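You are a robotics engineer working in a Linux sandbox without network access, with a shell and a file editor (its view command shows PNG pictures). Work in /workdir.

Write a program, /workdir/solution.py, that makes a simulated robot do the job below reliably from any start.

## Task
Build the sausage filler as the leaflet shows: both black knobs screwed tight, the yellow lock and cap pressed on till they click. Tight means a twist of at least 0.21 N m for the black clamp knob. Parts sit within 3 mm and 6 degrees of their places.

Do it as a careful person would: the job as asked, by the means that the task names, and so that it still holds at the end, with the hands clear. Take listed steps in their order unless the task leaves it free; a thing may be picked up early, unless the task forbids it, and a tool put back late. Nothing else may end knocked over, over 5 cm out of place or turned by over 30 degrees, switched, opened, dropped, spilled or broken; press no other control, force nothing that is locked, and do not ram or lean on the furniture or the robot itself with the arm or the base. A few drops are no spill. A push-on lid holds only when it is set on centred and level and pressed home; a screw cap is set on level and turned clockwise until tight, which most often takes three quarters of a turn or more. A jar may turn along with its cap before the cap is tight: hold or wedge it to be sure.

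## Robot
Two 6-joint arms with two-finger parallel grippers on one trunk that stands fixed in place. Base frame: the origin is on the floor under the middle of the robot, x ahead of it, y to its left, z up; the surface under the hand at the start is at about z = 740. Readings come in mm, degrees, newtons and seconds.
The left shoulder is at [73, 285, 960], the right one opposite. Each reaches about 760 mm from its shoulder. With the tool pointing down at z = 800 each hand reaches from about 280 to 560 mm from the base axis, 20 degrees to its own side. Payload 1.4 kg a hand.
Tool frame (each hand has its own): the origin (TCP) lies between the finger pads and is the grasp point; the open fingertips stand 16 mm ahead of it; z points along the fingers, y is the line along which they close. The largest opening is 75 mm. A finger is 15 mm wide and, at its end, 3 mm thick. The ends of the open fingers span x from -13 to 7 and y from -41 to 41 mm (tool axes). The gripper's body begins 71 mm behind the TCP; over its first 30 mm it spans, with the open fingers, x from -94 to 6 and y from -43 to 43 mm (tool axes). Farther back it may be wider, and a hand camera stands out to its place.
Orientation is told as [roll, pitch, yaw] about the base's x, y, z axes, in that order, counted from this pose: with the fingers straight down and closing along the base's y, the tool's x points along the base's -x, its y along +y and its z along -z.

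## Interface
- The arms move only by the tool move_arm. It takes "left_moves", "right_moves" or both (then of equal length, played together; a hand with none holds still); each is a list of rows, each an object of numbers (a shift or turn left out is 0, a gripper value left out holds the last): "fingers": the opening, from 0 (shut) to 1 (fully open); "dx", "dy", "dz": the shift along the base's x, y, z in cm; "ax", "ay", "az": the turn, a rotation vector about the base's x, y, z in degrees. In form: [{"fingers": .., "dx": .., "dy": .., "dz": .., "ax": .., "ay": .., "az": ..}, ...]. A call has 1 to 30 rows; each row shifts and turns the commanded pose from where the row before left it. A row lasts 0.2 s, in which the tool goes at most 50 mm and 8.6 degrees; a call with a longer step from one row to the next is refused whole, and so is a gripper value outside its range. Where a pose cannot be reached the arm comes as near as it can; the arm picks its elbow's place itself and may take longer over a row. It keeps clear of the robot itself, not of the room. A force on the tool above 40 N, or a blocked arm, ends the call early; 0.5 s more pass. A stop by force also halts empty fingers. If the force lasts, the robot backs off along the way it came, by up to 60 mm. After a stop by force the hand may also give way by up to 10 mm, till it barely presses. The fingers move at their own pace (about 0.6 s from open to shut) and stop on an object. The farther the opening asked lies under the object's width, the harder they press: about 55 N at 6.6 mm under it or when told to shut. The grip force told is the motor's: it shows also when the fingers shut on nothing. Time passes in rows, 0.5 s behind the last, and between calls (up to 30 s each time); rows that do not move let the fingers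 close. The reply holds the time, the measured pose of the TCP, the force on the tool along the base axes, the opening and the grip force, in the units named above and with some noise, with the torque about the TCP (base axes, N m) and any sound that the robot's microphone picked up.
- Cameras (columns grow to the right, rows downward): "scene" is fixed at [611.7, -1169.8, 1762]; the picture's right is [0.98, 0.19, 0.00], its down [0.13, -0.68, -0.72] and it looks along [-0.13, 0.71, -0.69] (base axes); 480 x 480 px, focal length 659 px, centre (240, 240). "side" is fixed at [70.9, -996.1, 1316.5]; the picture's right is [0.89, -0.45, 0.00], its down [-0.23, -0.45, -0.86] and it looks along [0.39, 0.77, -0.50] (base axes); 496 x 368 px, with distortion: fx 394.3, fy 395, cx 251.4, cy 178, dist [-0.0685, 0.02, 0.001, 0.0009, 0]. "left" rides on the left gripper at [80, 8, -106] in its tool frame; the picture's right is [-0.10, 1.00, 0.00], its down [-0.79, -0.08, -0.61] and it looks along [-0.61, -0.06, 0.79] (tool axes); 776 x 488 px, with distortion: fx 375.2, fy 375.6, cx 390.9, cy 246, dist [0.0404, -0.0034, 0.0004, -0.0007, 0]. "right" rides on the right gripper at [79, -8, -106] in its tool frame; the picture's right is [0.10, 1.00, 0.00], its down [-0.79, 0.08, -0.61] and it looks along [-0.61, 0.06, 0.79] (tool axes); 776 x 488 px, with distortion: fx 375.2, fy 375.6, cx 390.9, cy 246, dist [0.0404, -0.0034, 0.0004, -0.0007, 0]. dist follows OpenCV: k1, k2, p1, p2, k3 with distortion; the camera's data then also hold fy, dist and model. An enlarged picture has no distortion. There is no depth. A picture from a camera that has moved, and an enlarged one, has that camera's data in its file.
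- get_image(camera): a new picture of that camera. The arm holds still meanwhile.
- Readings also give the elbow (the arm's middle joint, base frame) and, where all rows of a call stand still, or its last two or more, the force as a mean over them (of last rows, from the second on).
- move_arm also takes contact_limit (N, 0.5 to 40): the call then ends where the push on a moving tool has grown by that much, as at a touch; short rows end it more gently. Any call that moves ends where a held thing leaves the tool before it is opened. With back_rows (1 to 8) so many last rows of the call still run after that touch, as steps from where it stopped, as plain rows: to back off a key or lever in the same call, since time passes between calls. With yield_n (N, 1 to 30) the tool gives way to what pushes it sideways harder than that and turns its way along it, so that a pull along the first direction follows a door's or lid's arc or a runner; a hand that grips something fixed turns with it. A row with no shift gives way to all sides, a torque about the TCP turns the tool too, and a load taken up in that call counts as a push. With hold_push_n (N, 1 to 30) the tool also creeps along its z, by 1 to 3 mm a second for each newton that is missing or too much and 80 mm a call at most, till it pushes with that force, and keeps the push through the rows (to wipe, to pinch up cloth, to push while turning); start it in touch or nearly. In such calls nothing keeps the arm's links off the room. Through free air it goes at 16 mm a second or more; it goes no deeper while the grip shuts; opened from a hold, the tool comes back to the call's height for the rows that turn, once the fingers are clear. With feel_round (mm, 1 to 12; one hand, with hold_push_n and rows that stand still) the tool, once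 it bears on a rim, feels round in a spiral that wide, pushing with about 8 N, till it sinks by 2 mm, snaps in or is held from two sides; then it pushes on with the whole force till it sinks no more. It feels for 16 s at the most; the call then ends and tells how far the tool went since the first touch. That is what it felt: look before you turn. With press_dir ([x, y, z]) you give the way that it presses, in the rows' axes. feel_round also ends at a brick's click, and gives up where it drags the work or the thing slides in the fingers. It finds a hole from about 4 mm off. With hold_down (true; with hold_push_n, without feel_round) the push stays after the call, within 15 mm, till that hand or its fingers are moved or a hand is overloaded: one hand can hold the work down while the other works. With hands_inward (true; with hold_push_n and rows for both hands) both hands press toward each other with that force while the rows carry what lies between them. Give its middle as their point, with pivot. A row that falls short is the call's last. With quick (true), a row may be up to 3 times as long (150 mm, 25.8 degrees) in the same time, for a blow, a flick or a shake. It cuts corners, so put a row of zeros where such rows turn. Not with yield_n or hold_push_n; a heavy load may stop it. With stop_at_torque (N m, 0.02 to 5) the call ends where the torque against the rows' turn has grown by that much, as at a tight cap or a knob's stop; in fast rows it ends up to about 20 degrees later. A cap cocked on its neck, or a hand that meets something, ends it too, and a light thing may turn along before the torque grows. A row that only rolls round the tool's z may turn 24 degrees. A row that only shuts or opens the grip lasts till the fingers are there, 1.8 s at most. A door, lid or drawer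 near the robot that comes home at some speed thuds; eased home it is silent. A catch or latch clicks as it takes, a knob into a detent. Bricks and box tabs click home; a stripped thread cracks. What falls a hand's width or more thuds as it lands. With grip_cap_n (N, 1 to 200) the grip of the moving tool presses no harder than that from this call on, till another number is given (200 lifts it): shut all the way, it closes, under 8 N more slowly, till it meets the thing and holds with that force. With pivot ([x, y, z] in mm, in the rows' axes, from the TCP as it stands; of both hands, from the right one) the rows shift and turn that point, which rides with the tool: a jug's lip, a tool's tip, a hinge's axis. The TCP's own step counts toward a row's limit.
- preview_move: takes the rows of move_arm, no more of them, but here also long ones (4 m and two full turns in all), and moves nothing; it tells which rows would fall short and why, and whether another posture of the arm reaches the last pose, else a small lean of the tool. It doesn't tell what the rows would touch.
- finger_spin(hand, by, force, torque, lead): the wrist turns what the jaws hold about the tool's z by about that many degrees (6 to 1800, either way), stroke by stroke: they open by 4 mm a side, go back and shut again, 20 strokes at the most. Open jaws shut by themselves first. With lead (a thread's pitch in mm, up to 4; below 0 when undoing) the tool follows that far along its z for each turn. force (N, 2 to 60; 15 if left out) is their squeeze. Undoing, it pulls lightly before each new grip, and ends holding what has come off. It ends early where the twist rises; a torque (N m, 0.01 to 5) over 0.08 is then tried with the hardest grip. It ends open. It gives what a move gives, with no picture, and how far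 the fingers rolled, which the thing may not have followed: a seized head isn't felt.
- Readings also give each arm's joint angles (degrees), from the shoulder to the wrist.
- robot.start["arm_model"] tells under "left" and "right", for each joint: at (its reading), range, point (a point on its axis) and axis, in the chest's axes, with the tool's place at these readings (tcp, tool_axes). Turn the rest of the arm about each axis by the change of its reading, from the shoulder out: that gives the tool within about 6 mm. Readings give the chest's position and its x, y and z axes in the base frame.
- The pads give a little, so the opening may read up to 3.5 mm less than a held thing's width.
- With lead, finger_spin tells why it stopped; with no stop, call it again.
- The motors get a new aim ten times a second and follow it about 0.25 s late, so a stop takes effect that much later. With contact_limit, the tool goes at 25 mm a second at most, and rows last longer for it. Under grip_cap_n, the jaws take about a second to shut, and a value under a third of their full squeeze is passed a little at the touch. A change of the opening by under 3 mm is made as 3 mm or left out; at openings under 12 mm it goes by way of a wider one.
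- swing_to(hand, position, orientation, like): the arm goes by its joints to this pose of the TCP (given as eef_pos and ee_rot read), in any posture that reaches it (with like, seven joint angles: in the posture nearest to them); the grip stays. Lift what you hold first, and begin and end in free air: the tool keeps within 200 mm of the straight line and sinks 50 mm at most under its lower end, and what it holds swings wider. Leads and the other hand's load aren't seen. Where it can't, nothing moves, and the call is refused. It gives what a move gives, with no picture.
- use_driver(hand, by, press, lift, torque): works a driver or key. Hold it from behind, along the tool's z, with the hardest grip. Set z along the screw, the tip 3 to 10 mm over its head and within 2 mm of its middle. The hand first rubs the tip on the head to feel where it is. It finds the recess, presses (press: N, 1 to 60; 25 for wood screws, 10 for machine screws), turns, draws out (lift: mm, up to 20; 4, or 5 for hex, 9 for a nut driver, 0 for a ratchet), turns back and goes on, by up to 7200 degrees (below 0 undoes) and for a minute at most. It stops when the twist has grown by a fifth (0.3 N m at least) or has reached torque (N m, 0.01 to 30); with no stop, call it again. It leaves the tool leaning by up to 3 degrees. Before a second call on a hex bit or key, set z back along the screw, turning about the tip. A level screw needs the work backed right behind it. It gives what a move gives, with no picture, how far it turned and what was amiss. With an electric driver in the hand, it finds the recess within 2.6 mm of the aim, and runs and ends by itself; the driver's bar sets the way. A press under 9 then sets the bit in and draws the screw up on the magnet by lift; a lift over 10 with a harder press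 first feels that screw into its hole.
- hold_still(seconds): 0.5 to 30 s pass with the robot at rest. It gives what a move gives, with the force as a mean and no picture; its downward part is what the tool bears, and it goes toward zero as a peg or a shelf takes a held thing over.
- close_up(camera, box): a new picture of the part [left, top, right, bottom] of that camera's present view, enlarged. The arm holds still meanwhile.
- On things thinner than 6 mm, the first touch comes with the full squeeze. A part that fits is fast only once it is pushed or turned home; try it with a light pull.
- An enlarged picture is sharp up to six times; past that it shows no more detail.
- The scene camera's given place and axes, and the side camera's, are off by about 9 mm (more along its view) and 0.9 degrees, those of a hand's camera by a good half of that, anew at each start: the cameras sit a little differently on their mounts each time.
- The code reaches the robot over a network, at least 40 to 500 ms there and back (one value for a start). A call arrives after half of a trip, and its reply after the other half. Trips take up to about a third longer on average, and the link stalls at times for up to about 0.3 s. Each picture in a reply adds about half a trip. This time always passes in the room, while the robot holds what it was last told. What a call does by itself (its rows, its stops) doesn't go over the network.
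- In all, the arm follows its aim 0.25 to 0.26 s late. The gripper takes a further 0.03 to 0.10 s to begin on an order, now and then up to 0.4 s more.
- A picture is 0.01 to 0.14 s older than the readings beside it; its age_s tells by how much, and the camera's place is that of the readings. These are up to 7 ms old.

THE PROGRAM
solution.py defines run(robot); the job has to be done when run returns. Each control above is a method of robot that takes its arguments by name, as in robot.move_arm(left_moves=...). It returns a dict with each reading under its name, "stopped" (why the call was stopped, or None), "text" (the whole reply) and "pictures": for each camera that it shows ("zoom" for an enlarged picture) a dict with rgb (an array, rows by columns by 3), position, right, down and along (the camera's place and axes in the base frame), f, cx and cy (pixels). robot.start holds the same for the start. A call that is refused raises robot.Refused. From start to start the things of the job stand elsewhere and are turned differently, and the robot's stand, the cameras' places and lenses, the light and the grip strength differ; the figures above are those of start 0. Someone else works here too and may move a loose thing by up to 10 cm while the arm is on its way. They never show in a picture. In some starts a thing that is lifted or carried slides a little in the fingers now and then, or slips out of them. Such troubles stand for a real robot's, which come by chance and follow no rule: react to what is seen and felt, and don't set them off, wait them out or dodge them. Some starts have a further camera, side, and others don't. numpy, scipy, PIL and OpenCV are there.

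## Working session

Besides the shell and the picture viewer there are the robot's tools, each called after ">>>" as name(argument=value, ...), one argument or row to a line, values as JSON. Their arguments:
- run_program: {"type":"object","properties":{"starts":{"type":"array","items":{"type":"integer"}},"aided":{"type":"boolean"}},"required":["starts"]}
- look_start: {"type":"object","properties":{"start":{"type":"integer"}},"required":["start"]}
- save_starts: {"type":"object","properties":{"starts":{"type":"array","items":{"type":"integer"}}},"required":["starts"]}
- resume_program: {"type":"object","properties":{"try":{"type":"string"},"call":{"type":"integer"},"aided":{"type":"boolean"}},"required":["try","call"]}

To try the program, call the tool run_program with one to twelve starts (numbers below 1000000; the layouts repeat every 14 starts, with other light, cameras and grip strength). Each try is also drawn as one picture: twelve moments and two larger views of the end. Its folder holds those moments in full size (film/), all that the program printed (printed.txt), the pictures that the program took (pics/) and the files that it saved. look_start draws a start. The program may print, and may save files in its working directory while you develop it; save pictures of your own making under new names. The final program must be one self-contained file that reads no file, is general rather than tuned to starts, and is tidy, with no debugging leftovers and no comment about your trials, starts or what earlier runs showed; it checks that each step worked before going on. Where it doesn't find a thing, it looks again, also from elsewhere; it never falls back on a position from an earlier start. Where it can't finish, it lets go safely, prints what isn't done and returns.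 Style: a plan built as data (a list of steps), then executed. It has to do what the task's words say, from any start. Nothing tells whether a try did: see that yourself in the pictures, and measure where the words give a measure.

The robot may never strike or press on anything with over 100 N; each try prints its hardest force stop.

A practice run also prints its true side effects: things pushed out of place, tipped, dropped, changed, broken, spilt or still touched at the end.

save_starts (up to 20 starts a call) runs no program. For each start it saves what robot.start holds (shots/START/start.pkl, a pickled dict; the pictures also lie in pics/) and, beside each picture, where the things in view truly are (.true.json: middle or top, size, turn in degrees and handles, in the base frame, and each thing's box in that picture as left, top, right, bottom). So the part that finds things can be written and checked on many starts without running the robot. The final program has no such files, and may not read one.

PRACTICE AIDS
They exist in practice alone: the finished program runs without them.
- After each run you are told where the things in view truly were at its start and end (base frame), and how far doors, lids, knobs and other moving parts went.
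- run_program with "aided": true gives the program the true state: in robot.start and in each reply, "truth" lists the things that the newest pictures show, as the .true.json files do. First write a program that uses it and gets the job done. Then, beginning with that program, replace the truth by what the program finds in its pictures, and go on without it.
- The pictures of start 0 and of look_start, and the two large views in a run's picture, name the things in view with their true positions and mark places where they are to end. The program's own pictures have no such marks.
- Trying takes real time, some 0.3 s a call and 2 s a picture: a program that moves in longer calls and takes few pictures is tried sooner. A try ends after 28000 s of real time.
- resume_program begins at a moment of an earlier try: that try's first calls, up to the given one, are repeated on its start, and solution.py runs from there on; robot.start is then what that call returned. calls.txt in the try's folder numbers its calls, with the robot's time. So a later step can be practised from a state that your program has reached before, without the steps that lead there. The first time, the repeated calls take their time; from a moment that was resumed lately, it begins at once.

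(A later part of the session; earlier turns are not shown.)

```bash
cd /workdir && cat src/d_vision.py src/e_arm.py
```

```text
# ---------------------------------------------------------------- pictures and model fitting

def camera_pose(picture):
    axes = np.array([picture["right"], picture["down"], picture["along"]], float).T
    u, _, vt = np.linalg.svd(axes)
    return pose(u @ vt, picture["position"])


class View:
    """One picture without distortion, and the camera that took it."""

    def __init__(self, picture, camera):
        self.camera = camera
        self.focal = np.array([picture["f"], picture.get("fy", picture["f"])], float)
        self.centre = np.array([picture["cx"], picture["cy"]], float) - 0.5
        rgb = np.ascontiguousarray(picture["rgb"], np.uint8)
        self.size = np.array(rgb.shape[1::-1])
        self.clear = np.ones(rgb.shape[:2], bool)
        if picture.get("dist") is not None:
            maps = cv2.initUndistortRectifyMap(self.lens, np.array(picture["dist"], float), None, self.lens,
                                               rgb.shape[1::-1], cv2.CV_32FC1)
            rgb = cv2.remap(rgb, *maps, cv2.INTER_LINEAR, borderMode=cv2.BORDER_REPLICATE)
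            self.clear = cv2.remap(self.clear.astype(np.uint8), *maps, cv2.INTER_NEAREST) > 0
        self.tone = cv2.GaussianBlur(np.log(rgb.astype(np.float32) + 25), (0, 0), 0.8)
        few = self.tone[::8, ::8].reshape(-1, 3)
        plain = (np.ptp(few, axis=1) < 0.4) & (few.mean(1) > 4.55)
        self.grey = np.median(few[plain], 0) if plain.sum() > 50 else np.full(3, 5.0, np.float32)

    @property
    def lens(self):
        return np.array([[self.focal[0], 0, self.centre[0]], [0, self.focal[1], self.centre[1]], [0, 0, 1]])

    def screen(self, bodies):
        """Marks the pixels that these bodies, the camera's own hand, take up."""
        pixels = np.stack(np.meshgrid(*(np.arange(1.5, n, 4) for n in self.size)), -1)
        far = self.eye + 400 * self.rays(pixels.reshape(-1, 2))
        hidden = np.any([body.hides(self.eye, far) for body in bodies], 0).reshape(pixels.shape[:2])
        hidden = cv2.dilate(hidden.astype(np.uint8), np.ones((3, 3)))
        self.clear &= cv2.resize(hidden, self.clear.shape[::-1], interpolation=cv2.INTER_NEAREST) == 0

    @property
    def eye(self):
        return self.camera.at[:3, 3]

    def project(self, points):
        """Pixels and depths of points."""
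        local = carry(inverse(self.camera.at), points)
        depth = np.maximum(local[..., 2], 1e-3)
        return local[..., :2] / depth[..., None] * self.focal + self.centre, depth

    def rays(self, pixels):
        flat = (np.asarray(pixels, float) - self.centre) / self.focal
        return np.concatenate([flat, np.ones_like(flat[..., :1])], -1) @ self.camera.at[:3, :3].T

    def covers(self, pixels, border=3):
        inside = ((pixels >= border) & (pixels <= self.size - 1 - border)).all(-1)
        cells = np.where(inside[..., None], pixels, 0).astype(int)
        return inside & self.clear[cells[..., 1], cells[..., 0]]

    def sees(self, points, bodies=()):
        pixels, depth = self.project(points)
        seen = self.covers(pixels) & (depth > 20)
        for body in bodies:
            if seen.any() and self.looks_past(body, points[seen]):
                seen[seen] = ~body.hides(self.eye, points[seen])
        return seen

    def looks_past(self, body, points):
        rays, offset = points - self.eye, body.middle - self.eye
        t = np.clip(rays @ offset / (rays ** 2).sum(1), 0, 1)
        return (np.linalg.norm(t[:, None] * rays - offset, axis=1) < body.shape.reach).any()


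def sample(image, pixels):
    pixels = pixels.astype(np.float32)
    return cv2.remap(image, pixels[..., 0], pixels[..., 1], cv2.INTER_LINEAR, borderMode=cv2.BORDER_REPLICATE)


class Trace:
    """The edges of one body that one view shows, and the picture's edges near them."""

    def __init__(self, view, body, bodies):
        self.view, self.body = view, body
        contours = body.shape.contours(carry(inverse(body.at), view.eye))
        self.total = len(contours)
        self.contours = contours[view.sees(carry(body.at, contours[:, :3]), bodies)]

    def project(self):
        """Points in space, their pixels and depths, and the edges' normals in the picture."""
        points = carry(self.body.at, self.contours[:, :3])
        pixels, depth = self.view.project(points)
        along = self.view.project(points + 0.1 * self.contours[:, 3:6] @ self.body.at[:3, :3].T)[0] - pixels
        along /= np.linalg.norm(along, axis=1, keepdims=True) + 1e-9
        return points, pixels, depth, np.c_[-along[:, 1], along[:, 0]]

    def search(self, reach):
        """Finds the strongest few edges within reach (mm) across each point."""
        _, pixels, depth, normals = self.project()
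        self.scale = self.view.focal[0] / depth
        span = int(np.clip(reach * np.median(self.scale), 2, 60)) + 2
        strip = pixels[:, None] + np.arange(-span, span + 1)[None, :, None] * normals[:, None]
        beside = normals[:, None, ::-1] * (1.5, -1.5)
        tone = sum(sample(self.view.tone, strip + k * beside) for k in (-1, 0, 1)) / 3
        slope = np.linalg.norm(tone[:, 2:] - tone[:, :-2], axis=2) / 2
        slope *= self.view.covers(strip[:, 1:-1], 2)
        before, here, after = slope[:, :-2], slope[:, 1:-1], slope[:, 2:]
        peaks = np.where((here > before) & (here >= after) & (here > 0.012), here, 0)
        best = np.argsort(-peaks, axis=1)[:, :4]
        before, here, after, self.strength = (np.take_along_axis(a, best, 1) for a in (before, here, after, peaks))
        offset = best - span + 2 + 0.5 * (after - before) / np.maximum(2 * here - before - after, 1e-6)
        self.found = pixels[:, None] + offset[..., None] * normals[:, None]

    def misfit(self, width):
        """For each point: its miss (mm), the miss's rate with a shift of the point, and its weight."""
        points, pixels, depth, normals = self.project()
        miss = ((self.found - pixels[:, None]) * normals[:, None]).sum(2) / self.scale[:, None]
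        width = np.maximum(width, 0.8 / self.scale)[:, None]
        merit = np.minimum(self.strength, 0.15) ** 0.7 * np.exp(-0.5 * (miss / width) ** 2)
        best = merit.argmax(1)[:, None]
        miss, strength = (np.take_along_axis(a, best, 1)[:, 0] for a in (miss, self.strength))
        weight = np.minimum(strength / 0.04, 1) * np.maximum(1 - (miss / (2.5 * width[:, 0])) ** 2, 0) ** 2
        flat = (pixels - self.view.centre) / self.view.focal
        rate = np.c_[normals, -(normals * flat).sum(1)] @ self.view.camera.at[:3, :3].T
        return points, miss, rate, weight


def fit(views, bodies, others=(), reaches=(3, 1.5, 0.7)):
    """Moves the bodies and cameras that have slack till the bodies' edges lie on the pictures'.

    Gives for each body the share of its edges in view that were found, and how many those are.
    """
    free = [b for b in dict.fromkeys([*bodies, *(v.camera for v in views)]) if b.slack is not None]
    starts = [b.at for b in free]
    stiffness = np.concatenate([1 / np.array(b.slack, float) ** 2 for b in free] or [np.zeros(0)])
    traces = []
    for reach in reaches:
        traces = [Trace(view, body, (*bodies, *others)) for view in views for body in bodies]
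        traces = [trace for trace in traces if len(trace.contours) > 3]
        for trace in traces:
            trace.search(reach)
        for width in (0.6 * reach, 0.4 * reach, 0.3 * reach) if free else ():
            lhs = np.diag(stiffness)
            rhs = stiffness * np.concatenate([between(b.at, start) for b, start in zip(free, starts)])
            for trace in traces:
                points, miss, rate, weight = trace.misfit(width)
                rows = np.zeros((len(miss), 6 * len(free)))
                for mover, sign in ((trace.body, 1), (trace.view.camera, -1)):
                    if mover in free:
                        k = 6 * free.index(mover)
                        rows[:, k:k + 6] = sign * np.c_[rate, np.radians(np.cross(points - mover.at[:3, 3], rate))]
                weight *= 30 / (30 + len(miss)) / ((0.4 * width) ** 2 + (0.7 / trace.scale) ** 2 + 0.15 ** 2)
                lhs += rows.T @ (weight[:, None] * rows)
                rhs += rows.T @ (weight * miss)
            for body, step in zip(free, np.linalg.solve(lhs, rhs).reshape(-1, 6)):
                body.at = nudged(body.at, step)
    support = []
    for body in bodies:
        found = [trace.misfit(0.3)[3] for trace in traces if trace.body is body]
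        say = sum(len(some) / (len(some) + 60) for some in found)
        support.append((sum(some.sum() / (len(some) + 60) for some in found) / max(say, 1e-6), sum(map(len, found))))
    return support


def slide(view, body, others, reach, step=None):
    """The shifts across the line of sight that best lay the body's edges on the picture's, best first."""
    trace = Trace(view, body, (body, *others))
    if len(trace.contours) < 8:
        return [np.zeros(3)]
    _, pixels, depth, normals = trace.project()
    scale = view.focal[0] / np.median(depth)
    step = step or max(reach / 16, 1 / scale)
    soft = cv2.GaussianBlur(view.tone, (0, 0), max(0.5 * step * scale, 0.5))
    slopes = np.dstack([cv2.Sobel(soft, -1, 1, 0), cv2.Sobel(soft, -1, 0, 1)]) * np.float32(step * scale / 8)
    ticks = np.arange(-int(reach / step), int(reach / step) + 1) * step
    grid = np.stack(np.meshgrid(ticks, ticks), -1)
    every = slice(None, None, len(pixels) // 200 + 1)
    spots = pixels[every] + grid.reshape(-1, 1, 2) * scale
    normals = normals[every].astype(np.float32)
    across, down = sample(slopes[..., :3], spots), sample(slopes[..., 3:], spots)
    right = np.linalg.norm(across * normals[:, :1] + down * normals[:, 1:], axis=2)
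    wrong = np.linalg.norm(down * normals[:, :1] - across * normals[:, 1:], axis=2)
    score = (np.sqrt(np.clip(right - wrong, 0, 0.25)) * view.covers(spots)).mean(1).reshape(grid.shape[:2])
    score = score.astype(np.float32)
    peaks = np.argwhere(score == cv2.dilate(score, np.ones((3, 3))))
    peaks = sorted(peaks.tolist(), key=lambda at: -score[at[0], at[1]])[:4]
    return [view.camera.at[:3, :2] @ grid[row, column] for row, column in peaks]



def hue_mask(view, hue):
    """Which pixels have that colour, with the table's grey taken as neutral."""
    red, green, blue = cv2.split(np.log((np.exp(view.tone) - 17) / (np.exp(view.grey) - 17)))
    warm, mellow = red - green, green - blue
    tint = np.maximum(np.abs(warm), np.abs(mellow))
    tests = {"red": lambda: (warm > 0.75) & (warm > 3 * mellow),
             "blue": lambda: warm + mellow < -0.4,
             "yellow": lambda: mellow - 1.2 * warm > 0.32,
             "wood": lambda: (mellow > 0.18) & (warm > 0.25 * mellow) & (warm < 0.9 * mellow),
             "black": lambda: (tint < 0.25) & (green < -0.65),
             "white": lambda: (tint < 0.2) & (green > -0.6),
             "grey": lambda: (tint < 0.15) & (green > -0.9)}
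    return view.clear & tests[hue]()


def from_above(view, image, level, corner, size, step):
    """A picture laid flat on a level: columns run along x, rows along y."""
    ground = np.array([[step, 0, corner[0]], [0, step, corner[1]], [0, 0, level], [0, 0, 1]], float)
    return cv2.warpPerspective(image, view.lens @ inverse(view.camera.at)[:3] @ ground, tuple(size),
                               flags=cv2.INTER_LINEAR | cv2.WARP_INVERSE_MAP)


def scan(view, shape, mask, stances, spot, reach, step):
    """Slides a shape, in each of its stances, over the table round a spot. Gives (score, pose) of the best fits."""
    level = np.median(carry(stances[0], shape.contours(np.array([0, 0, 1e3]))[:, :3])[:, 2])
    half, rim = int(reach / step), int(1.5 * shape.reach / step) + 4
    ground = (level, np.subtract(spot, (half + rim) * step), (2 * (half + rim) + 1,) * 2, step)
    mask = from_above(view, mask, *ground)
    if mask.sum() * step ** 2 < 60:
        return []
    tone = cv2.GaussianBlur(from_above(view, view.tone, *ground), (0, 0), 0.6)
    across, down = cv2.Sobel(tone, -1, 1, 0) / 8, cv2.Sobel(tone, -1, 0, 1) / 8
    field = np.dstack([(across ** 2 - down ** 2).sum(2), 2 * (across * down).sum(2)])
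    inside = cv2.erode(from_above(view, view.clear.astype(np.uint8), *ground), np.ones((5, 5)))
    field *= (cv2.dilate(mask, np.ones((3, 3))) * inside / (np.linalg.norm(field, axis=2) + 0.03 ** 2))[..., None]
    field = cv2.GaussianBlur(field, (0, 0), 0.7)
    found = []
    for stance in stances:
        at = shift(*spot) @ stance
        eye = carry(inverse(at), view.eye)
        contours = shape.contours(eye)
        contours = contours[~shape.hides(eye, contours[:, :3])]
        points = carry(at, np.stack([contours[:, :3], contours[:, :3] + 0.1 * contours[:, 3:6]]))
        flat = view.eye + (points - view.eye) * ((level - view.eye[2]) / (points[..., 2:] - view.eye[2]))
        angle = 2 * np.arctan2(*(flat[1] - flat[0]).T[1::-1])
        cells = np.rint((flat[0, :, :2] - spot) / step).astype(int) + rim
        keep = ((cells >= 0) & (cells <= 2 * rim)).all(1)
        stencil = np.zeros((2 * rim + 1, 2 * rim + 1, 2), np.float32)
        np.add.at(stencil, (cells[keep, 1], cells[keep, 0]), -np.c_[np.cos(angle), np.sin(angle)][keep])
        score = cv2.matchTemplate(field, stencil, cv2.TM_CCORR) / max(keep.sum(), 20)
        for row, column in np.argwhere((score == cv2.dilate(score, np.ones((9, 9)))) & (score > 0.12)):
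            found.append((float(score[row, column]), shift((column - half) * step, (row - half) * step) @ at))
    return sorted(found, key=lambda item: -item[0])


# ---------------------------------------------------------------- the arms

SHOULDER = np.array([60.0, 300.0, 960.0])
REACH_OUT, UPPER_ARM, FOREARM, WRIST, ELBOW_BEND = 20.0, 264.0, 252.2, 74.1, 13.76
TOOL = np.array([44.0, 0.0, 166.2])
LOWEST = np.array([-148.0, -88.0, 2.0, -88.0, 2.0, -118.0])
HIGHEST = np.array([173.0, 118.0, 175.0, 88.0, 178.0, 118.0])
PLAY = np.array([0.3, 0.5, 0.5, 0.5, 0.58, 0.58])
USUAL_LAG = np.c_[PLAY, np.tile((0.055, -0.02, 0), (6, 1))]
NUDGES = np.vstack([np.zeros(6), 0.01 * np.eye(6)])
STIFFNESS = np.array([40.0, 45.0, 55.0, 10.0, 10.0, 9.0])
BACKLASH = np.array([0.16, 0.07, 0.02, 0.02, 0.05, 0.06])
OTHER_FINGER = np.diag([1.0, -1.0, 1.0, 1.0])
WIDEST = 75.0


def turns(axis, angles):
    i, j = ((1, 2), (2, 0), (0, 1))[axis]
    angles = np.radians(angles)
    out = np.zeros(np.shape(angles) + (3, 3))
    out[..., axis, axis] = 1
    out[..., i, i] = out[..., j, j] = np.cos(angles)
    out[..., j, i] = np.sin(angles)
    out[..., i, j] = -out[..., j, i]
    return out


def chain(side, joints):
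    """The tool's poses, and the places of the shoulder, the elbow, the two wrist joints and the wrist's motor."""
    q = np.moveaxis(np.asarray(joints, float), -1, 0)
    swing = turns(2, -side * q[0])
    shoulder = SHOULDER * (1, side, 1) + REACH_OUT * swing[..., 0]
    elbow = shoulder + UPPER_ARM * (swing @ turns(1, q[1]))[..., 2]
    wrist = elbow + FOREARM * (swing @ turns(1, q[1] + q[2] - ELBOW_BEND))[..., 2]
    pitch = swing @ turns(1, q[1] + q[2] + q[3])
    knuckle = wrist + WRIST * pitch[..., 2]
    tool = np.zeros(q.shape[1:] + (4, 4))
    tool[..., :3, :3] = pitch @ turns(0, side * (90 - q[4])) @ turns(2, -side * q[5])
    tool[..., :3, 3] = knuckle + tool[..., :3, :3] @ TOOL
    tool[..., 3, 3] = 1
    return tool, np.stack([shoulder, elbow, wrist, knuckle, knuckle - 58 * pitch[..., 0]], -2)


def solve(side, tools):
    """The joint angles that give the tool's poses; NaN where they are out of reach."""
    tools = np.asarray(tools, float)
    knuckle = tools[..., :3, 3] - tools[..., :3, :3] @ TOOL - SHOULDER * (1, side, 1)
    swing = np.degrees(np.arctan2(knuckle[..., 1], knuckle[..., 0]))
    rest = turns(2, -swing) @ tools[..., :3, :3]
    pitch = np.degrees(np.arctan2(rest[..., 0, 2], rest[..., 2, 2])) % 360
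    rest = turns(1, -pitch) @ rest
    sway = np.degrees(np.arctan2(-rest[..., 1, 2], rest[..., 2, 2]))
    spin = np.degrees(np.arctan2(-rest[..., 0, 1], rest[..., 0, 0]))
    out = np.hypot(knuckle[..., 0], knuckle[..., 1]) - REACH_OUT - WRIST * np.sin(np.radians(pitch))
    up = knuckle[..., 2] - WRIST * np.cos(np.radians(pitch))
    cosine = (out ** 2 + up ** 2 - UPPER_ARM ** 2 - FOREARM ** 2) / (2 * UPPER_ARM * FOREARM)
    bend = np.arccos(np.where(np.abs(cosine) <= 1, cosine, np.nan))
    lift = np.degrees(np.arctan2(out, up) - np.arctan2(FOREARM * np.sin(bend), UPPER_ARM + FOREARM * np.cos(bend)))
    elbow = np.degrees(bend) + ELBOW_BEND
    return np.stack([-side * swing, lift, elbow, pitch - lift - elbow, 90 - side * sway, -side * spin], -1)


def headroom(joints):
    """How many degrees the joints keep from their limits and from a stretched elbow."""
    lowest = np.maximum(LOWEST, (-80, -88, ELBOW_BEND + 8, -88, 12, -118))
    highest = np.minimum(HIGHEST, (100, 118, 175, 88, 168, 118))
    return np.nan_to_num(np.minimum(joints - lowest, highest - joints).min(-1), nan=-90)


def hand_points():
    """Points of one finger, its pad on y = 0, and of the rest of the hand, in the tool's axes."""
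    finger = [(x, y, z) for z in spaced(-62, 16)
              for x in spaced(np.interp(z, (-52, -41, 16), (-96, -59, -5)), 6.5, 8)
              for y in (0, np.interp(z, (-54, -11, 15), (25.5, 7.7, 3.1)))]
    return np.array(finger), np.vstack([solid.skin(14) for solid in HOUSING.solids])


FINGER_POINTS, HOUSING_POINTS = hand_points()


def hand_skin(opening):
    finger = FINGER_POINTS + (0, opening / 2, 0)
    return np.vstack([finger, finger * (1, -1, 1), HOUSING_POINTS])


class Arm:
    """What is known of one arm. Its joints' readings are off by the offsets and lag behind their aim."""

    def __init__(self, name, start):
        self.name, self.side = name, 1 if name == "left" else -1
        self.shoulder = SHOULDER * (1, self.side, 1)
        self.offsets, self.root = np.zeros(6), np.eye(4)
        self.lag, self.doubt = USUAL_LAG.copy(), np.tile(np.diag([0.15, 0.025, 0.025, 0.15]) ** 2, (6, 1, 1))
        self.held = self.grip = self.aim = self.push = None
        self.read(start, True)
        picture = start["pictures"][name]
        self.mount = self.seen_mount = self.told_mount = inverse(chain(self.side, self.reading)[0]) @ camera_pose(picture)
        self.lens = picture["f"], np.array([picture["cx"], picture["cy"]]), np.array(picture["rgb"].shape[1::-1], float)

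    def read(self, reply, reset):
        rotation = Rotation.from_euler("xyz", reply[self.name + "_ee_rot"], degrees=True).as_matrix()
        self.reading = np.delete(np.array(reply[self.name + "_joint angles"], float), 2)
        self.opening = float(reply[self.name + "_gripper_width"])
        self.force = np.array(reply[self.name + "_force"], float)
        self.torque = np.array(reply[self.name + "_ft_torque"], float)
        self.locate(pose(rotation, reply[self.name + "_eef_pos"]) @ FINGERS_DOWN, reset)

    def locate(self, told_tool, reset=False):
        reading = solve(self.side, told_tool)
        if np.isfinite(reading).all():
            self.reading = reading
        if reset:
            self.aim, self.push, self.astray = self.reading.copy(), np.zeros(6), True
        self.sensed = self.reading + BACKLASH * np.clip((self.reading - self.aim + self.push) / (0.8 * PLAY), -1, 1)
        if self.held is not None:
            self.held.at = self.tool @ self.grip

    def hold(self, part, at):
        """Takes the part to be in the fingers at that pose, turned about a round part's axis as before."""
        if part.kind.symmetry is ROUND:
            at = at @ turn("z", bearing((inverse(at) @ part.at)[:, 0]))
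        self.held, self.grip, part.at = part, inverse(self.tool) @ at, at

    @property
    def joints(self):
        return self.sensed + self.offsets

    @property
    def tool(self):
        return self.tools(self.joints)

    def tools(self, joints):
        return self.root @ chain(self.side, joints)[0]

    def solve(self, tools):
        return solve(self.side, inverse(self.root) @ tools)

    def posture(self, swing, radius, tilt, twist=0.0, height=990.0):
        """The joints for a hand in the arm's own plane, turned about its axis by the twist."""
        spot = self.shoulder * (1, 1, 0) + carry(turn("z", swing), (radius, 0, height))
        return solve(self.side, hand_at(spot, swing, tilt) @ turn("z", -twist))

    def hand(self):
        """The fingers and the palm as bodies."""
        tool, gap = self.tool, shift(0, self.opening / 2)
        return [Body(BLADE, tool @ gap), Body(BLADE, tool @ OTHER_FINGER @ gap), Body(PALM, tool)]

    def view(self, picture):
        view = View(picture, Body(None, self.tool @ self.mount))
        view.screen(self.hand())
        return view

    def rates(self, joints, point):
        """How a point given in the tool's axes moves with each joint, in mm a degree."""
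        moved = self.tools(joints[..., None, :] + NUDGES)
        places = moved[..., :3, :3] @ point + moved[..., :3, 3]
        return (places[..., 1:, :] - places[..., :1, :]) / 0.01

    def give(self, joints, force, point=(0, 0, 0)):
        """How far the aim must lie beyond the joints for the tool to push with that force."""
        torques = (self.rates(joints, np.array(point, float)) @ np.asarray(force, float)[..., None])[..., 0]
        return torques * np.degrees(1) ** 2 / 1000 / STIFFNESS

    def aims(self, path, force=(0, 0, 0)):
        """The aims that draw the joints along a path in spite of their friction, their load and a force to exert."""
        pushes = self.give(path, force, (0, 0, 0) if self.held is None else self.grip[:3, 3])
        if self.held is not None:
            pushes += self.give(path, self.held.kind.weight * UP, carry(self.grip, self.held.kind.centre))
        pushes = self.push + np.minimum(np.arange(1, len(path) + 1) / min(len(path), 3), 1)[:, None] * (pushes - self.push)
        moves = np.diff(np.vstack([self.joints, path]), axis=0)
        down, up = ((self.lag_terms(path, way) * self.lag).sum(-1) + way * BACKLASH for way in (-1, 1))
        lead = (self.aim - self.push + self.offsets - self.joints).clip(down[0] - 0.2, up[0] + 0.2)
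        done, out = np.zeros(6), []
        for k, move in enumerate(moves):
            done = np.where(done * move < 0, 0, done) + move
            lead = np.where(done > 0.08, up[k], np.where(done < -0.08, down[k], lead))
            out.append(path[k] - self.offsets + lead)
        self.driven, self.push = np.sign(done) * (np.abs(done) > 0.08), pushes[-1]
        return np.array(out) + pushes

    def lag_terms(self, joints, way):
        """What a joint's lag is made of when it is driven that way: friction, friction under load, sag and bias."""
        tools, places = chain(self.side, joints[..., None, :] + NUDGES)
        energy = places[..., 2] @ (0, 9, 9, 3.5, 0) + 10 * (tools[..., 2, :] @ (-44, 0, -110, 1))
        load = (energy[..., :1] - energy[..., 1:]) / 0.01 * np.degrees(1) ** 2 / 1000 / STIFFNESS
        return np.stack(np.broadcast_arrays(way, way * np.abs(load), load, 1), -1)

    def learn(self):
        """Learns from what the joints that were just driven through free air fell short by."""
        terms = self.lag_terms(self.joints, self.driven)
        usual, bound = (terms * USUAL_LAG).sum(1), 0.55 + 0.05 * np.abs(terms[:, 2])
        short = np.clip(self.aim - self.push - self.reading, usual - bound, usual + bound)
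        for k in np.flatnonzero(self.driven):
            spread = self.doubt[k] @ terms[k]
            gain = spread / (terms[k] @ spread + 0.2 ** 2)
            self.lag[k] += gain * (short[k] - terms[k] @ self.lag[k])
            self.doubt[k] += np.diag([0.05, 0, 0, 0.06]) ** 2 - np.outer(gain, spread)

    def rows(self, aims):
        """The rows that lead through these aims, split where a step would be too long."""
        rows, tools = [], chain(self.side, np.vstack([self.aim, aims]))[0]
        for a, b in zip(tools, tools[1:]):
            step = between(a, b) * (0.1, 0.1, 0.1, 1, 1, 1)
            count = int(max(norm(step[:3]) / 4.9, norm(step[3:]) / 8.5)) + 1
            rows += [dict(zip(("dx", "dy", "dz", "ax", "ay", "az"), (step / count).tolist()))] * count
        return rows


def paced(side, paths, pace):
    """Spreads joint paths of equal length over rows, with a soft start and end; pace is in mm a row."""
    costs = []
    for arm_side, path in zip(side, paths):
        tools = chain(arm_side, path)[0]
        steps = np.array([between(a, b) for a, b in zip(tools, tools[1:])])
        costs += [np.linalg.norm(steps[:, :3], axis=1), 6.5 * np.linalg.norm(steps[:, 3:], axis=1),
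                  5.0 * np.abs(np.diff(path, axis=0)).max(1)]
    covered = np.r_[0, np.cumsum(np.max(costs, 0) + 1e-9)]
    count = int(np.ceil(covered[-1] / pace))
    speeds = np.r_[0.35, 0.7, np.ones(count - 2), 0.7, 0.35] if count > 2 else np.ones(max(count, 1))
    marks = np.cumsum(speeds) / speeds.sum() * covered[-1]
    return [np.stack([np.interp(marks, covered, column) for column in path.T], 1) for path in paths]


def joined(*corners):
    """A fine path through joint angles."""
    parts = [np.linspace(a, b, int(np.abs(b - a).max() / 2) + 2)[1:] for a, b in zip(corners, corners[1:])]
    return np.vstack([corners[0], *parts])
```

```bash
cd /workdir && cat src/f_calibration.py src/i_rig.py src/j_survey.py
```

```text
# ---------------------------------------------------------------- calibration

def fit_mount(arm, pictures):
    """Finds where the camera sits on the hand from pictures of the open fingers. Gives the edges' support."""
    camera = Body(None, arm.mount, (4, 4, 8, 0.6, 0.6, 0.6))
    views = [View(picture, camera) for picture in pictures]
    gap = shift(0, arm.opening / 2)
    fingers = [Body(FINGER, gap), Body(FINGER, OTHER_FINGER @ gap)]
    for view in views:
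        view.tone = np.minimum(view.tone, view.grey - 0.25)
    tries = []
    for depth in (-14, -7, 0, 7, 14):
        camera.at = arm.mount @ shift(z=depth)
        tries.append((min(fit(views, fingers, reaches=(9, 5, 2.5, 1)))[0], camera.at))
    support, mount = max(tries, key=lambda item: item[0])
    if support > 0.45:
        arm.mount = arm.seen_mount = mount
    return support


def sight_base(view, guess, shape=BASE):
    """Finds the base in one view whatever the camera's error. Gives the support and the camera's pose on the base."""
    red = hue_mask(view, "red").astype(np.uint8)
    sharp, flat = copy.copy(view), copy.copy(view)
    flat.tone = cv2.GaussianBlur(np.dstack([cv2.morphologyEx(red, cv2.MORPH_CLOSE, np.ones((3, 3)))] * 3)
                                 .astype(np.float32), (0, 0), 1.5)
    found = scan(flat, ROUGH_BASE, red, [shift(z=TABLE) @ turn("z", yaw) for yaw in range(0, 180, 10)], guess, 80, 5.0)
    base, tries = Body(shape, np.eye(4)), [(0, None)]

    def polish(camera):
        sharp.camera = Body(None, camera, (20, 20, 20, 4, 4, 4))
        support, count = fit([sharp], [base], reaches=(6, 3, 3, 1.5, 0.7))[0]
        tries.append((support * (count > 150), sharp.camera.at))
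        return max(tries, key=lambda item: item[0])

    best = tries[0]
    for (_, at), flip in itertools.product(found[:6], (0, 180)):
        if best[0] < 0.8 or flip:
            flat.camera = Body(None, inverse(at @ turn("z", flip)) @ view.camera.at, (20, 20, 20, 4, 4, 4))
            fit([flat], [Body(ROUGH_BASE, base.at)], reaches=(24, 14, 14, 7, 3))
            best = polish(flat.camera.at)
        if best[0] >= 0.8 and flip:
            break
    for _ in range(14):
        if 0 < best[0] < 0.82:
            best = polish(nudged(shift(z=60), CHANCE.normal(0, (2, 2, 4, 1.5, 1.5, 1.5))) @ shift(z=-60) @ best[1])
    return best


ERROR_SPREAD = np.array([0.5, 0.5, 0.4, 3, 2, 3] + [0.3] * 6 + [2.5, 4, 1.2, 0.35, 0.35, 1e-3])


def arm_model(arm, errors):
    """The joints' offsets, the camera's mount and the root's pose for errors given in units of their spread."""
    offsets, tweak, slip = (errors * ERROR_SPREAD).reshape(3, 6)
    usual = solve(arm.side, hand_at((400, 250 * arm.side, 800)))
    root = chain(arm.side, np.array([usual, usual + offsets]))[0][:, :3, 3]
    return offsets, nudged(np.eye(4), tweak) @ arm.seen_mount, nudged(shift(*root[0]), slip) @ shift(*-root[1])


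def calibrate(arms, rounds):
    """Fits the arms' errors to rounds of sightings (arm, its joints, its camera's pose on the base).

    The base stands still within a round. Gives its pose in the last one, and each sighting's miss there.
    """
    count, middle = len(ERROR_SPREAD) * len(arms), np.array([0, 0, 60.0])
    sightings = [sighting for sightings in rounds for sighting in sightings]
    turn_of = np.repeat(np.arange(len(rounds)), [len(sightings) for sightings in rounds])
    joints = np.array([sensed for _, sensed, _ in sightings])
    backwards = np.array([inverse(camera) for _, _, camera in sightings])

    def bases(x):
        found = np.zeros_like(backwards)
        for arm, errors in zip(arms, x[:count].reshape(len(arms), -1)):
            offsets, mount, root = arm_model(arm, errors)
            own = [sighting[0] is arm for sighting in sightings]
            found[own] = root @ chain(arm.side, joints[own] + offsets)[0] @ mount @ backwards[own]
        return found

    def misses(x):
        places = np.array([turn("z", -yaw) @ shift(-px, -py, -TABLE) for px, py, yaw in x[count:].reshape(-1, 3)])
        seen = places[turn_of] @ bases(x)
        spins = Rotation.from_matrix(seen[:, :3, :3]).as_rotvec(degrees=True)
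        return np.c_[(seen[:, :3, :3] @ middle + seen[:, :3, 3] - middle) / 0.55, spins / 0.16]

    x = np.zeros(count)
    for base in bases(x)[np.searchsorted(turn_of, np.arange(len(rounds)))]:
        x = np.r_[x, base[:2, 3], bearing(base[:, 0])]
    for loss in ("soft_l1", "cauchy"):
        x = least_squares(lambda x: np.r_[x[:count], misses(x).ravel()], x, loss=loss, f_scale=3, max_nfev=20).x
    for arm, errors in zip(arms, x[:count].reshape(len(arms), -1)):
        arm.offsets, arm.mount, arm.root = arm_model(arm, errors)
    return shift(*x[-3:-1], TABLE) @ turn("z", x[-1]), np.abs(misses(x)[-len(rounds[-1]):]).max(1)


# ---------------------------------------------------------------- the robot's controls

class Rig:
    """The robot with both arms, driven by joint paths."""

    def __init__(self, robot):
        self.robot = robot
        self.arms = [Arm(name, robot.start) for name in ("left", "right")]
        self.clicked = False

    def other(self, arm):
        return self.arms[arm is self.arms[0]]

    def call(self, control, moving, **arguments):
        """Runs a control and takes in its readings. Tells whether it ran to its end."""
        reply = getattr(self.robot, control)(**arguments)
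        ended = not reply["stopped"] and not re.search("commanded pose is now|out of reach", reply["text"])
        for arm in self.arms:
            arm.read(reply, arm in moving and not ended)
        self.clicked |= bool(re.search("heard:.*(click|snap)", reply["text"]))
        for arm in moving:
            if arm.held and "left the tool" in reply["text"]:
                raise Setback(f"the {arm.held.kind.name} has slipped from the fingers")
        return ended

    def regain(self, arm):
        """Sets the arm's aim anew: after a stop it is known only to within the joints' friction."""
        told = chain(arm.side, arm.aim)[0] @ FINGERS_DOWN
        with contextlib.suppress(self.robot.Refused):
            arm.astray = not self.call("swing_to", [arm], hand=arm.name, position=told[:3, 3].tolist(),
                                       orientation=Rotation.from_matrix(told[:3, :3]).as_euler("xyz", degrees=True).tolist(),
                                       like=np.insert(arm.aim, 2, 0).tolist())

    def send(self, aims, rest=0, **options):
        """Leads arms through their aims together and lets them rest for some rows."""
        rows = {arm: arm.rows(path) for arm, path in aims.items()}
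        count = max(map(len, rows.values())) + rest
        for arm, path in aims.items():
            rows[arm] += [{}] * (count - len(rows[arm]))
            arm.aim = path[-1]
        return all(self.call("move_arm", aims, **{arm.name + "_moves": rows[arm][k:k + 30] for arm in aims}, **options)
                   for k in range(0, count, 30))

    def follow(self, paths, pace=35.0, rest=3, free=True, force=(0, 0, 0), **options):
        """Leads arms along joint paths; free tells that they touch nothing."""
        spread = paced([arm.side for arm in paths], list(paths.values()), pace)
        ended = self.send({arm: arm.aims(path, force) for arm, path in zip(paths, spread)}, rest, **options)
        for arm in paths:
            if free and not arm.astray:
                arm.learn()
        return ended

    def swing(self, goals, rest=3):
        """Leads arms together straight to these joint angles."""
        return self.follow({arm: np.linspace(arm.joints, goal, 40) for arm, goal in goals.items()}, rest=rest)

    def fingers(self, arm, gap, **options):
        row = {"fingers": float(np.clip(gap / WIDEST, 0, 1))}
        return self.call("move_arm", [arm], **{arm.name + "_moves": [row]}, **options)

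    def picture(self, arm, points=None):
        """A picture of the hand's camera, enlarged as far as it still holds these points."""
        zoom = 1.0
        if points is not None:
            local = carry(inverse(arm.tool @ arm.mount), points)
            focal, centre, size = arm.lens
            pixels = (local[:, :2] / np.maximum(local[:, 2:], 20) * focal + centre).clip(0, size)
            zoom = min(5.0, (size / (np.ptp(pixels, axis=0) + 30)).min())
        if zoom < 1.25:
            picture = self.robot.get_image(camera=arm.name)["pictures"][arm.name]
        else:
            half = size / zoom / 2
            middle = ((pixels.min(0) + pixels.max(0)) / 2).clip(half, size - half)
            picture = self.robot.close_up(camera=arm.name, box=np.r_[middle - half, middle + half].tolist())["pictures"]["zoom"]
        arm.locate(camera_pose(picture) @ inverse(arm.told_mount))
        return picture

    def look(self, arm, points=None):
        picture = self.picture(arm, points)
        return arm.view(picture)


# ---------------------------------------------------------------- the first look round

SURVEY = ((35, 220, 0, -45), (35, 400, 7, 45), (10, 440, 12, 45), (0, 330, 4, 0), (-10, 440, 12, -45),
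          (-35, 400, 7, -45), (-35, 220, 0, 45))
CLEAR_HEIGHT = 972.0


def around(point, size):
    return np.asarray(point) + size * np.array(list(itertools.product((-1, 1), repeat=3)))


def vantages(arm, point, distances, tilts, count=2500):
    """Postures from which the hand's camera has the point in view, clear of the fingers."""
    turned = (turns(2, CHANCE.uniform(-110, 110, count)) @ turns(1, -CHANCE.uniform(*tilts, count))
              @ FINGERS_DOWN[:3, :3] @ turns(0, CHANCE.uniform(-25, 25, count)))
    ray = arm.mount[:3, :3] @ (0, -0.29, 0.96)
    tools = np.tile(np.eye(4), (count, 1, 1))
    tools[:, :3, :3] = turned
    tools[:, :3, 3] = point - turned @ arm.mount[:3, 3] - CHANCE.uniform(*distances, (count, 1)) * (turned @ ray)
    joints = arm.solve(tools)
    return joints[(headroom(joints) > 10) & (tools[:, 0, 3] > 240) & (tools[:, 1, 3] * arm.side > -150)]


def stays_high(arm, goal):
    tools = arm.tools(np.linspace(arm.joints, goal, 9))
    lowest = (tools[:, 2:3, :3] @ hand_skin(arm.opening)[::5].T + tools[:, 2:3, 3:]).min((1, 2))
    return lowest[-1] > CLEAR_HEIGHT and lowest.min() > min(CLEAR_HEIGHT - 15, lowest[0] - 1)


def rest_posture(arm):
    return arm.posture(45 * arm.side, 230, 6, -30 * arm.side, 1030)


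def measure_cameras(rig):
    """Finds where each camera sits on its hand, and shuts the fingers out of its way."""
    pictures = {arm: [] for arm in rig.arms}
    for posture in ((0, 230, -3, 0), (10, 300, 2, 0), SURVEY[0]):
        rig.swing({arm: arm.posture(*posture) for arm in rig.arms})
        for arm in rig.arms:
            pictures[arm].append(rig.picture(arm))
    for arm in rig.arms:
        fit_mount(arm, pictures[arm])
        rig.fingers(arm, 0)


def sweep(rig, offset=0.0, height=990.0):
    """Pictures of the whole table, each with its arm and that arm's readings."""
    shots = []
    for swing, radius, tilt, twist in SURVEY:
        rig.swing({arm: arm.posture(swing + offset, radius, tilt + (height - 990) / 4.5, twist, height) for arm in rig.arms})
        pictures = [rig.picture(arm) for arm in rig.arms]
        shots += [(arm, arm.sensed, picture) for arm, picture in zip(rig.arms, pictures)]
    rig.swing({arm: rest_posture(arm) for arm in rig.arms})
    return shots


def view_of(shot):
    arm, sensed, picture = shot
    then = copy.copy(arm)
    then.sensed, then.opening = sensed, 0.0
    return then.view(picture)


def levelled(at):
    return shift(*at[:2, 3], TABLE) @ turn("z", bearing(at[:, 0]))


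def spot_base(shots, shape=BASE):
    """The base's pose: that of the largest red patch that turns out to have its shape."""
    patches = []
    for k, shot in enumerate(shots):
        view = view_of(shot)
        _, _, stats, middles = cv2.connectedComponentsWithStats(hue_mask(view, "red").astype(np.uint8))
        for area, ray in zip(stats[1:, cv2.CC_STAT_AREA], view.rays(middles[1:])):
            depth = (TABLE + 35 - view.eye[2]) / min(ray[2], -1e-6)
            if depth < 700 and area * (depth / view.focal[0]) ** 2 > 5000:
                patches.append((area * depth, k, (view.eye + depth * ray)[:2]))
    for _, k, spot in sorted(patches, key=lambda patch: -patch[0])[:8]:
        view = view_of(shots[k])
        support, camera = sight_base(view, spot, shape)
        if support > 0.6:
            return levelled(view.camera.at @ inverse(camera))
    raise Setback("the base is not to be seen")


def calibrate_on_base(rig, spot):
    """Looks at the base from many postures to learn the arms' errors. Gives the base's pose."""
    middle, sightings = np.r_[spot, TABLE + 50], []
    for arm in rig.arms:
        choices, used, good = vantages(arm, middle, (280, 600), (-45, 25)), [arm.joints], 0
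        for _ in range(8):
            novelty = np.min([np.linalg.norm((choices - q) * (1, 1, 0.5, 1, 1.5, 0.7), axis=1) for q in used], 0)
            goal = next((choices[k] for k in np.argsort(-novelty) if stays_high(arm, choices[k])), None)
            if goal is None or good == 4:
                break
            used.append(goal)
            rig.swing({arm: goal})
            support, camera = sight_base(rig.look(arm, around(middle, 85)), spot)
            if support > 0.74:
                sightings.append((arm, arm.sensed, camera))
                good += 1
        if good < 2:
            raise Setback(f"the {arm.name} hand's camera cannot make out the base")
        rig.swing({arm: arm.posture(0, 280, 8, 0, 1020)})
        rig.swing({arm: rest_posture(arm)})
    return calibrate(rig.arms, [sightings])[0]
```

```bash
cd /workdir && cat src/k_scene.py src/n_plan.py
```

```text
# ---------------------------------------------------------------- what stands where

CELL, CORNER, CELLS = 4.0, np.array([100.0, -800.0]), (225, 400)
GROUND = np.dstack([*np.meshgrid(*(low + CELL * np.arange(n) for low, n in zip(CORNER, CELLS))),
                    np.full(CELLS[::-1], TABLE)])


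def on_map(image, points):
    cells = np.rint((np.asarray(points)[..., :2] - CORNER) / CELL).astype(int).clip(0, np.subtract(CELLS, 1))
    return image[cells[..., 1], cells[..., 0]]


def morph(mask, operation, size):
    disc = cv2.getStructuringElement(cv2.MORPH_ELLIPSE, (size, size))
    return cv2.morphologyEx(mask.astype(np.uint8), operation, disc) > 0


def floor_maps(shots):
    """For each cell of the table: how far the pictures agree that it is bare, and that it bears wood."""
    bare, wood, seen = np.zeros((3, *CELLS[::-1]))
    for shot in shots:
        view = view_of(shot)
        edges = cv2.morphologyEx(cv2.GaussianBlur(view.tone[..., 1], (0, 0), 1), cv2.MORPH_GRADIENT, np.ones((3, 3)))
        plain = morph(hue_mask(view, "grey") & (edges < 0.065), cv2.MORPH_OPEN, 7)
        weight = (view.project(GROUND)[1] > 50) * (300 / np.linalg.norm(GROUND - view.eye, axis=2)) ** 3
        for total, mask, level in ((bare, plain, 0), (wood, hue_mask(view, "wood"), 7), (seen, view.clear, 0)):
            total += weight * from_above(view, mask.astype(np.float32), TABLE + level, CORNER, CELLS, CELL)
    return bare / (seen + 1e-3), wood / (seen + 1e-3)


def table_top(bare):
    """The cells of the table: the hull of the largest bare patch."""
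    patches = cv2.findContours(morph(bare > 0.6, cv2.MORPH_OPEN, 7).astype(np.uint8), cv2.RETR_EXTERNAL,
                               cv2.CHAIN_APPROX_SIMPLE)[0]
    hull = cv2.convexHull(max(patches, key=cv2.contourArea))
    return cv2.fillConvexPoly(np.zeros(bare.shape, np.uint8), hull, 1) > 0


def find_leaflet(bare):
    """The leaflet: a straight foot with bare table before it and print behind it."""
    dark, reach, best = (1 - bare).astype(np.float32), 64, (-1, None)
    offsets = np.dstack(np.meshgrid(*[CELL * np.arange(-reach, reach + 1)] * 2))
    for yaw in range(-70, 71, 2):
        depth, along = np.moveaxis(offsets @ turn("z", yaw)[:2, :2], 2, 0)
        strips = [((depth > low) & (depth < high) & (np.abs(along) < 210)).astype(np.float32)
                  for low, high in ((-24, -10), (-4, 4), (10, 110))]
        before, foot, behind = (cv2.filter2D(dark, -1, strip / strip.sum()) for strip in strips)
        score = (foot - before) * np.minimum(np.minimum(behind, 0.9 - behind), 0.3)
        row, column = np.unravel_index(score.argmax(), score.shape)
        if score[row, column] > best[0]:
            best = (score[row, column], shift(*GROUND[row, column]) @ turn("z", yaw))
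    return Body(LEAFLET, best[1])


class Part(Body):
    """A part of the filler. Once built in, it has a place on the base and a seat, where it was seen to sit."""

    def __init__(self, kind, at):
        super().__init__(kind.shape, at)
        self.kind, self.stance, self.place, self.seat = kind, at, None, None

    def lay(self, at):
        """Puts the part there and turns it that way, but as high and as upright as its stance has it."""
        spin = (at @ inverse(self.stance))[:2, :2]
        self.at = turn("z", bearing((spin[0, 0] + spin[1, 1], spin[1, 0] - spin[0, 1]))) @ self.stance
        self.at[:2, 3] = at[:2, 3]


def judge(view, mask, kind, at, others, play=5.0):
    """Fits a lying part to a view. Gives the edges' support, the share of the part in view, and the pose."""
    body = Body(kind.shape, at, (play, play, 0.7, 1, 1, 6))
    skin = carry(at, kind.shape.skin[:150])
    share = view.sees(skin, others).mean()
    if share < 0.4:
        return 0.0, 0.0, at
    support = fit([view], [body], others, (play, 2.5, 1.2))[0][0]
    skin = carry(body.at @ inverse(at), skin)
    pixels = view.project(skin[view.sees(skin, (body, *others))])[0].astype(int)
    hue = mask[pixels[:, 1], pixels[:, 0]].mean() if len(pixels) else 0.0
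    return support * min(hue / 0.55, 1), share, body.at


def spot_parts(view, mask, kind, stances, spot, reach, others, least=0.2):
    """The poses round a spot at which one view may show such a part, with their support."""
    found, tried = [], []
    step = float(np.clip(kind.shape.reach / 12, 1.5, 3))
    for score, at in scan(view, kind.shape, mask.astype(np.uint8), stances, spot, reach, step)[:40]:
        if len(tried) < 3 and score > least and all(norm(between(at, old) * (1, 1, 1, .3, .3, .3)) > 12 for old in tried):
            tried.append(at)
            least = max(least, 0.7 * score)
            support, _, at = judge(view, mask, kind, at, others)
            found.append((support, at))
    return [item for item in found if item[0] > 0.45]


def lying(kind, level):
    return shift(z=TABLE + level) @ kind.yaws @ kind.lying


def find_parts(shots, stances, marks, others, depth):
    """Looks for the kinds of parts, in their stances, in the best few pictures of each marked patch of the table.

    Gives parts, each with how well all pictures bear it out.
    """
    spots, counts = np.unique(np.round(GROUND[marks][:, :2] / 100) * 100, axis=0, return_counts=True)
    spots, sights, guesses = spots[counts > 5], [], []
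    if not len(spots) or not stances:
        return []
    corners = np.array([around((*spot, TABLE + 20), np.array([50, 50, 20])) for spot in spots])
    for shot in shots:
        view = view_of(shot)
        seen = view.sees(corners.reshape(-1, 3), others).reshape(len(spots), -1).mean(1)
        sights.append(np.sqrt(seen) / np.linalg.norm(corners.mean(1) - view.eye, axis=1))
    for shot, sight in zip(shots, sights):
        view = view_of(shot)
        masks = {hue: hue_mask(view, hue) for hue in {kind.hue for kind in stances}}
        for spot, kind in itertools.product(spots[sight > np.sort(sights, 0)[-depth - 1]], stances):
            found = spot_parts(view, masks[kind.hue], kind, stances[kind], spot, 58, others)
            guesses += [(support, Part(kind, at)) for support, at in found]
    kept = []
    for _, part in sorted(guesses, key=lambda guess: -guess[0]):
        if all(old.kind is not part.kind or norm(old.middle - part.middle) > 6 for old in kept):
            kept.append(part)
    return sorted(zip(merits(shots, kept, others, 0.0), kept), key=lambda item: -item[0])


def merits(shots, parts, others, trust):
    """How well the pictures bear each part out; one that they hardly show gets the trust."""
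    sums = np.tile((0.1 * trust, 0.1), (len(parts), 1))
    for view in map(view_of, shots if parts else ()):
        masks = {hue: hue_mask(view, hue) for hue in {part.kind.hue for part in parts}}
        for total, part in zip(sums, parts):
            support, share, _ = judge(view, masks[part.kind.hue], part.kind, part.at, [b for b in others if b is not part])
            total += share * (300 / norm(part.middle - view.eye)) ** 2 * np.array([support, 1])
    return sums[:, 0] / sums[:, 1]


def footprint(body, margin):
    """The cells of the table that lie under a body or near it."""
    cells = np.rint((body.skin[:, :2] - CORNER) / CELL).astype(np.int32)
    mask = cv2.fillConvexPoly(np.zeros(CELLS[::-1], np.uint8), cv2.convexHull(cells), 1)
    return morph(mask, cv2.MORPH_DILATE, 2 * int(margin / CELL) + 1)


def distance_map(free):
    return cv2.distanceTransform(free.astype(np.uint8), cv2.DIST_L2, 5) * CELL - CELL / 2


class Boards:
    """The low wooden rests, as far as the floor map shows them."""

    def __init__(self, wood):
        self.away = distance_map(~wood)

    def gaps(self, points):
        return np.maximum(on_map(self.away, points), points[:, 2] - TABLE - 15)


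class Scene:
    """Where things stand, as last seen."""

    def __init__(self, base):
        self.base, self.parts = Body(BASE, base), []
        self.leaflet = self.wood = self.boards = self.room = self.planned = None
        self.rests = {}

    @property
    def built(self):
        return [part for part in self.parts if part.seat is not None]

    @property
    def loose(self):
        return [part for part in self.parts if part.seat is None]

    def lying(self, kind):
        return [part for part in self.loose if part.kind is kind]

    def part_on(self, seat):
        return min(self.built, key=lambda part: norm((part.place - seat)[:3, 3]))

    def move_base(self, at):
        self.base.at = at
        for part in self.built:
            part.at = at @ part.seat

    def work(self, *without):
        """The base and what is built on it, as one body that stands level."""
        whole = Group([Body(BASE, np.eye(4)), *(Body(part.shape, part.seat) for part in self.built if part not in without)])
        return Body(whole, shift(*self.base.at[:3, 3]) @ turn("z", bearing(self.base.at[:, 0])), (3, 3, 3, 0.25, 0.25, 0.7))

    def bodies(self, *without):
        return [body for body in (self.base, self.leaflet, *self.rests.values(), *self.parts) if body not in without]

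    def obstacles(self, *without):
        return [body for body in (self.boards, *self.bodies()) if body not in without]

    @property
    def site(self):
        """The base's pose for the work on it."""
        return self.base.at if self.planned is None else self.planned

    def bench(self):
        """The cells of the table that the work on the base needs."""
        return footprint(Body(BASE, self.site), 40) | footprint(Body(NOZZLE.shape, self.site @ NOZZLE_SEAT), 40)

    def lacks(self, kind):
        return kind.count - sum(part.kind is kind for part in self.parts)

    def take_in(self, shots):
        """Finds the loose parts anew in pictures of the whole table and, the first time, what else stands on it."""
        bare, wood = floor_maps(shots)
        top, first = table_top(bare), self.leaflet is None
        self.leaflet = self.leaflet or find_leaflet(bare)
        self.parts = self.built + list(itertools.compress(self.loose, merits(shots, self.loose, self.bodies(), 1.0) > 0.5))
        reach = np.minimum(*(np.linalg.norm(GROUND[..., :2] - SHOULDER[:2] * (1, side), axis=2) for side in (1, -1)))
        marks = (bare < 0.72) & (reach < 770) & (GROUND[..., 0] > 180) & morph(top, cv2.MORPH_ERODE, 5)
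        known = [footprint(body, 8 if body is self.leaflet else 12) for body in (self.leaflet, self.base, *self.loose)]
        marks = morph(marks & ~np.any(known, 0), cv2.MORPH_OPEN, 3)
        for kinds, depth in ((KINDS[:-2], 2), (KINDS[-2:], 2), (KINDS, 8)):
            stances = {kind: lying(kind, kind.perch * (first or depth == 2)) for kind in kinds if self.lacks(kind)}
            for merit, part in find_parts(shots, stances, marks, self.bodies(), depth):
                apart = all(min(old.distance(part.skin).min(), part.distance(old.skin).min()) > -3 for old in self.parts)
                apart &= all(norm(old.middle - part.middle) > 18 for old in self.parts)
                if merit > 0.5 and apart and self.lacks(part.kind):
                    part.stance = stances[part.kind][0]
                    part.lay(part.at)
                    self.parts.append(part)
                    marks &= ~footprint(part, 14)
            marks &= ~morph(wood > 0.3, cv2.MORPH_DILATE, 3)
        if first:
            self.map_out(shots, top, wood > 0.3)
        perched = [footprint(part, 26) for part in self.loose if on_map(self.wood, part.skin).mean() > 0.15]
        self.boards = Boards(self.wood & ~np.any(perched, 0))

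    def map_out(self, shots, top, wood):
        """Notes the rests, and how far each cell of the table is from them, the leaflet and the table's edge."""
        for part in self.parts:
            level = levelled(part.at)
            if part.kind is BRIDGE:
                self.rests[BRIDGE] = Body(BRIDGE_REST, level)
            if part.kind is RING:
                self.rests[RING] = find_seal_board(shots, level, self.bodies())
            if part.kind.hue == "yellow":
                wood &= ~footprint(part, 12)
        fixed = np.any([footprint(body, 0) for body in (self.leaflet, *self.rests.values())], 0)
        wood = morph(morph(wood & ~morph(fixed, cv2.MORPH_DILATE, 9), cv2.MORPH_CLOSE, 5), cv2.MORPH_OPEN, 5)
        self.wood = wood
        self.room = distance_map(top & ~wood & ~fixed & (GROUND[..., 0] > 175))


def find_seal_board(shots, guess, others):
    """The square board under the ring."""
    tries = [Body(SEAL_BOARD, guess @ turn("z", yaw)) for yaw in range(0, 90, 10)]
    merits = np.zeros(len(tries))
    for view in map(view_of, shots):
        if view.sees(tries[0].skin[:100], others).mean() > 0.5 and norm(guess[:3, 3] - view.eye) < 550:
            for k, board in enumerate(tries):
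                support, count = fit([view], [Body(SEAL_BOARD, board.at, (3, 3, 1, 1, 1, 4))], others, (5, 2.5, 1.2))[0]
                merits[k] += support * count
    return tries[int((2 * merits + np.roll(merits, 1) + np.roll(merits, -1)).argmax())]


# ---------------------------------------------------------------- the plan

@dataclass(eq=False)
class Step:
    """A step of the leaflet: a part and its seat on the base.

    Heights over the seat: where the part has to find its way into an opening (which a host may have), where it
    stops till it is pressed or screwed home, and how far it drops when the fingers cannot follow it down.
    """
    action: str
    kind: Kind = None
    seat: np.ndarray = None
    entries: tuple = ()
    hosts: tuple = ()
    stop: float = 0.0
    drop: float = 0.0

    def __str__(self):
        return self.action.replace("_", " ") + (f" ({self.kind.name})" if self.kind else "")

    @property
    def release(self):
        return max(self.stop + self.drop, 2.5)


PLAN = [
    Step("survey"),
    Step("place_base"),
    Step("clear_bench"),
    Step("fit_part", NOZZLE, NOZZLE_SEAT, (44,)),
    Step("fit_part", LOCK, LOCK_SEAT, (7,), stop=2.0),
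    Step("press", LOCK, LOCK_SEAT),
    Step("fit_part", RING, shift(z=CUP_FLOOR), (15.5,), drop=15.5),
    Step("fit_part", BARREL, shift(z=CUP_FLOOR + 4), (8,)),
    Step("fit_part", PISTON, shift(z=CUP_FLOOR + 4), (110,), (BARREL,)),
    Step("fit_part", BRIDGE, shift(z=169.2), (69, 43, 34), (PISTON, PISTON)),
    Step("fit_part", WASHER, shift(ROD_X, 0, 179), (24,)),
    Step("fit_part", WASHER, shift(-ROD_X, 0, 179), (24,)),
    Step("fit_part", KNOB, KNOB_SEATS[0], (20,), stop=8.0),
    Step("tighten", KNOB, KNOB_SEATS[0]),
    Step("fit_part", KNOB, KNOB_SEATS[1], (20,), stop=8.0),
    Step("tighten", KNOB, KNOB_SEATS[1]),
    Step("fit_part", WHEEL, shift(z=212), (26, 16), (PISTON, PISTON)),
    Step("fit_part", CAP, CAP_SEAT, (12,), (PISTON,), 3.0),
    Step("press", CAP, CAP_SEAT),
    Step("rest"),
]


def run(robot):
    builder = Builder(robot)
    for k, step in enumerate(PLAN):
        if not builder.do(step):
            builder.give_up()
            print("Not done:", ", ".join(map(str, PLAN[k:])))
            return
    print("The sausage filler is built.")
```

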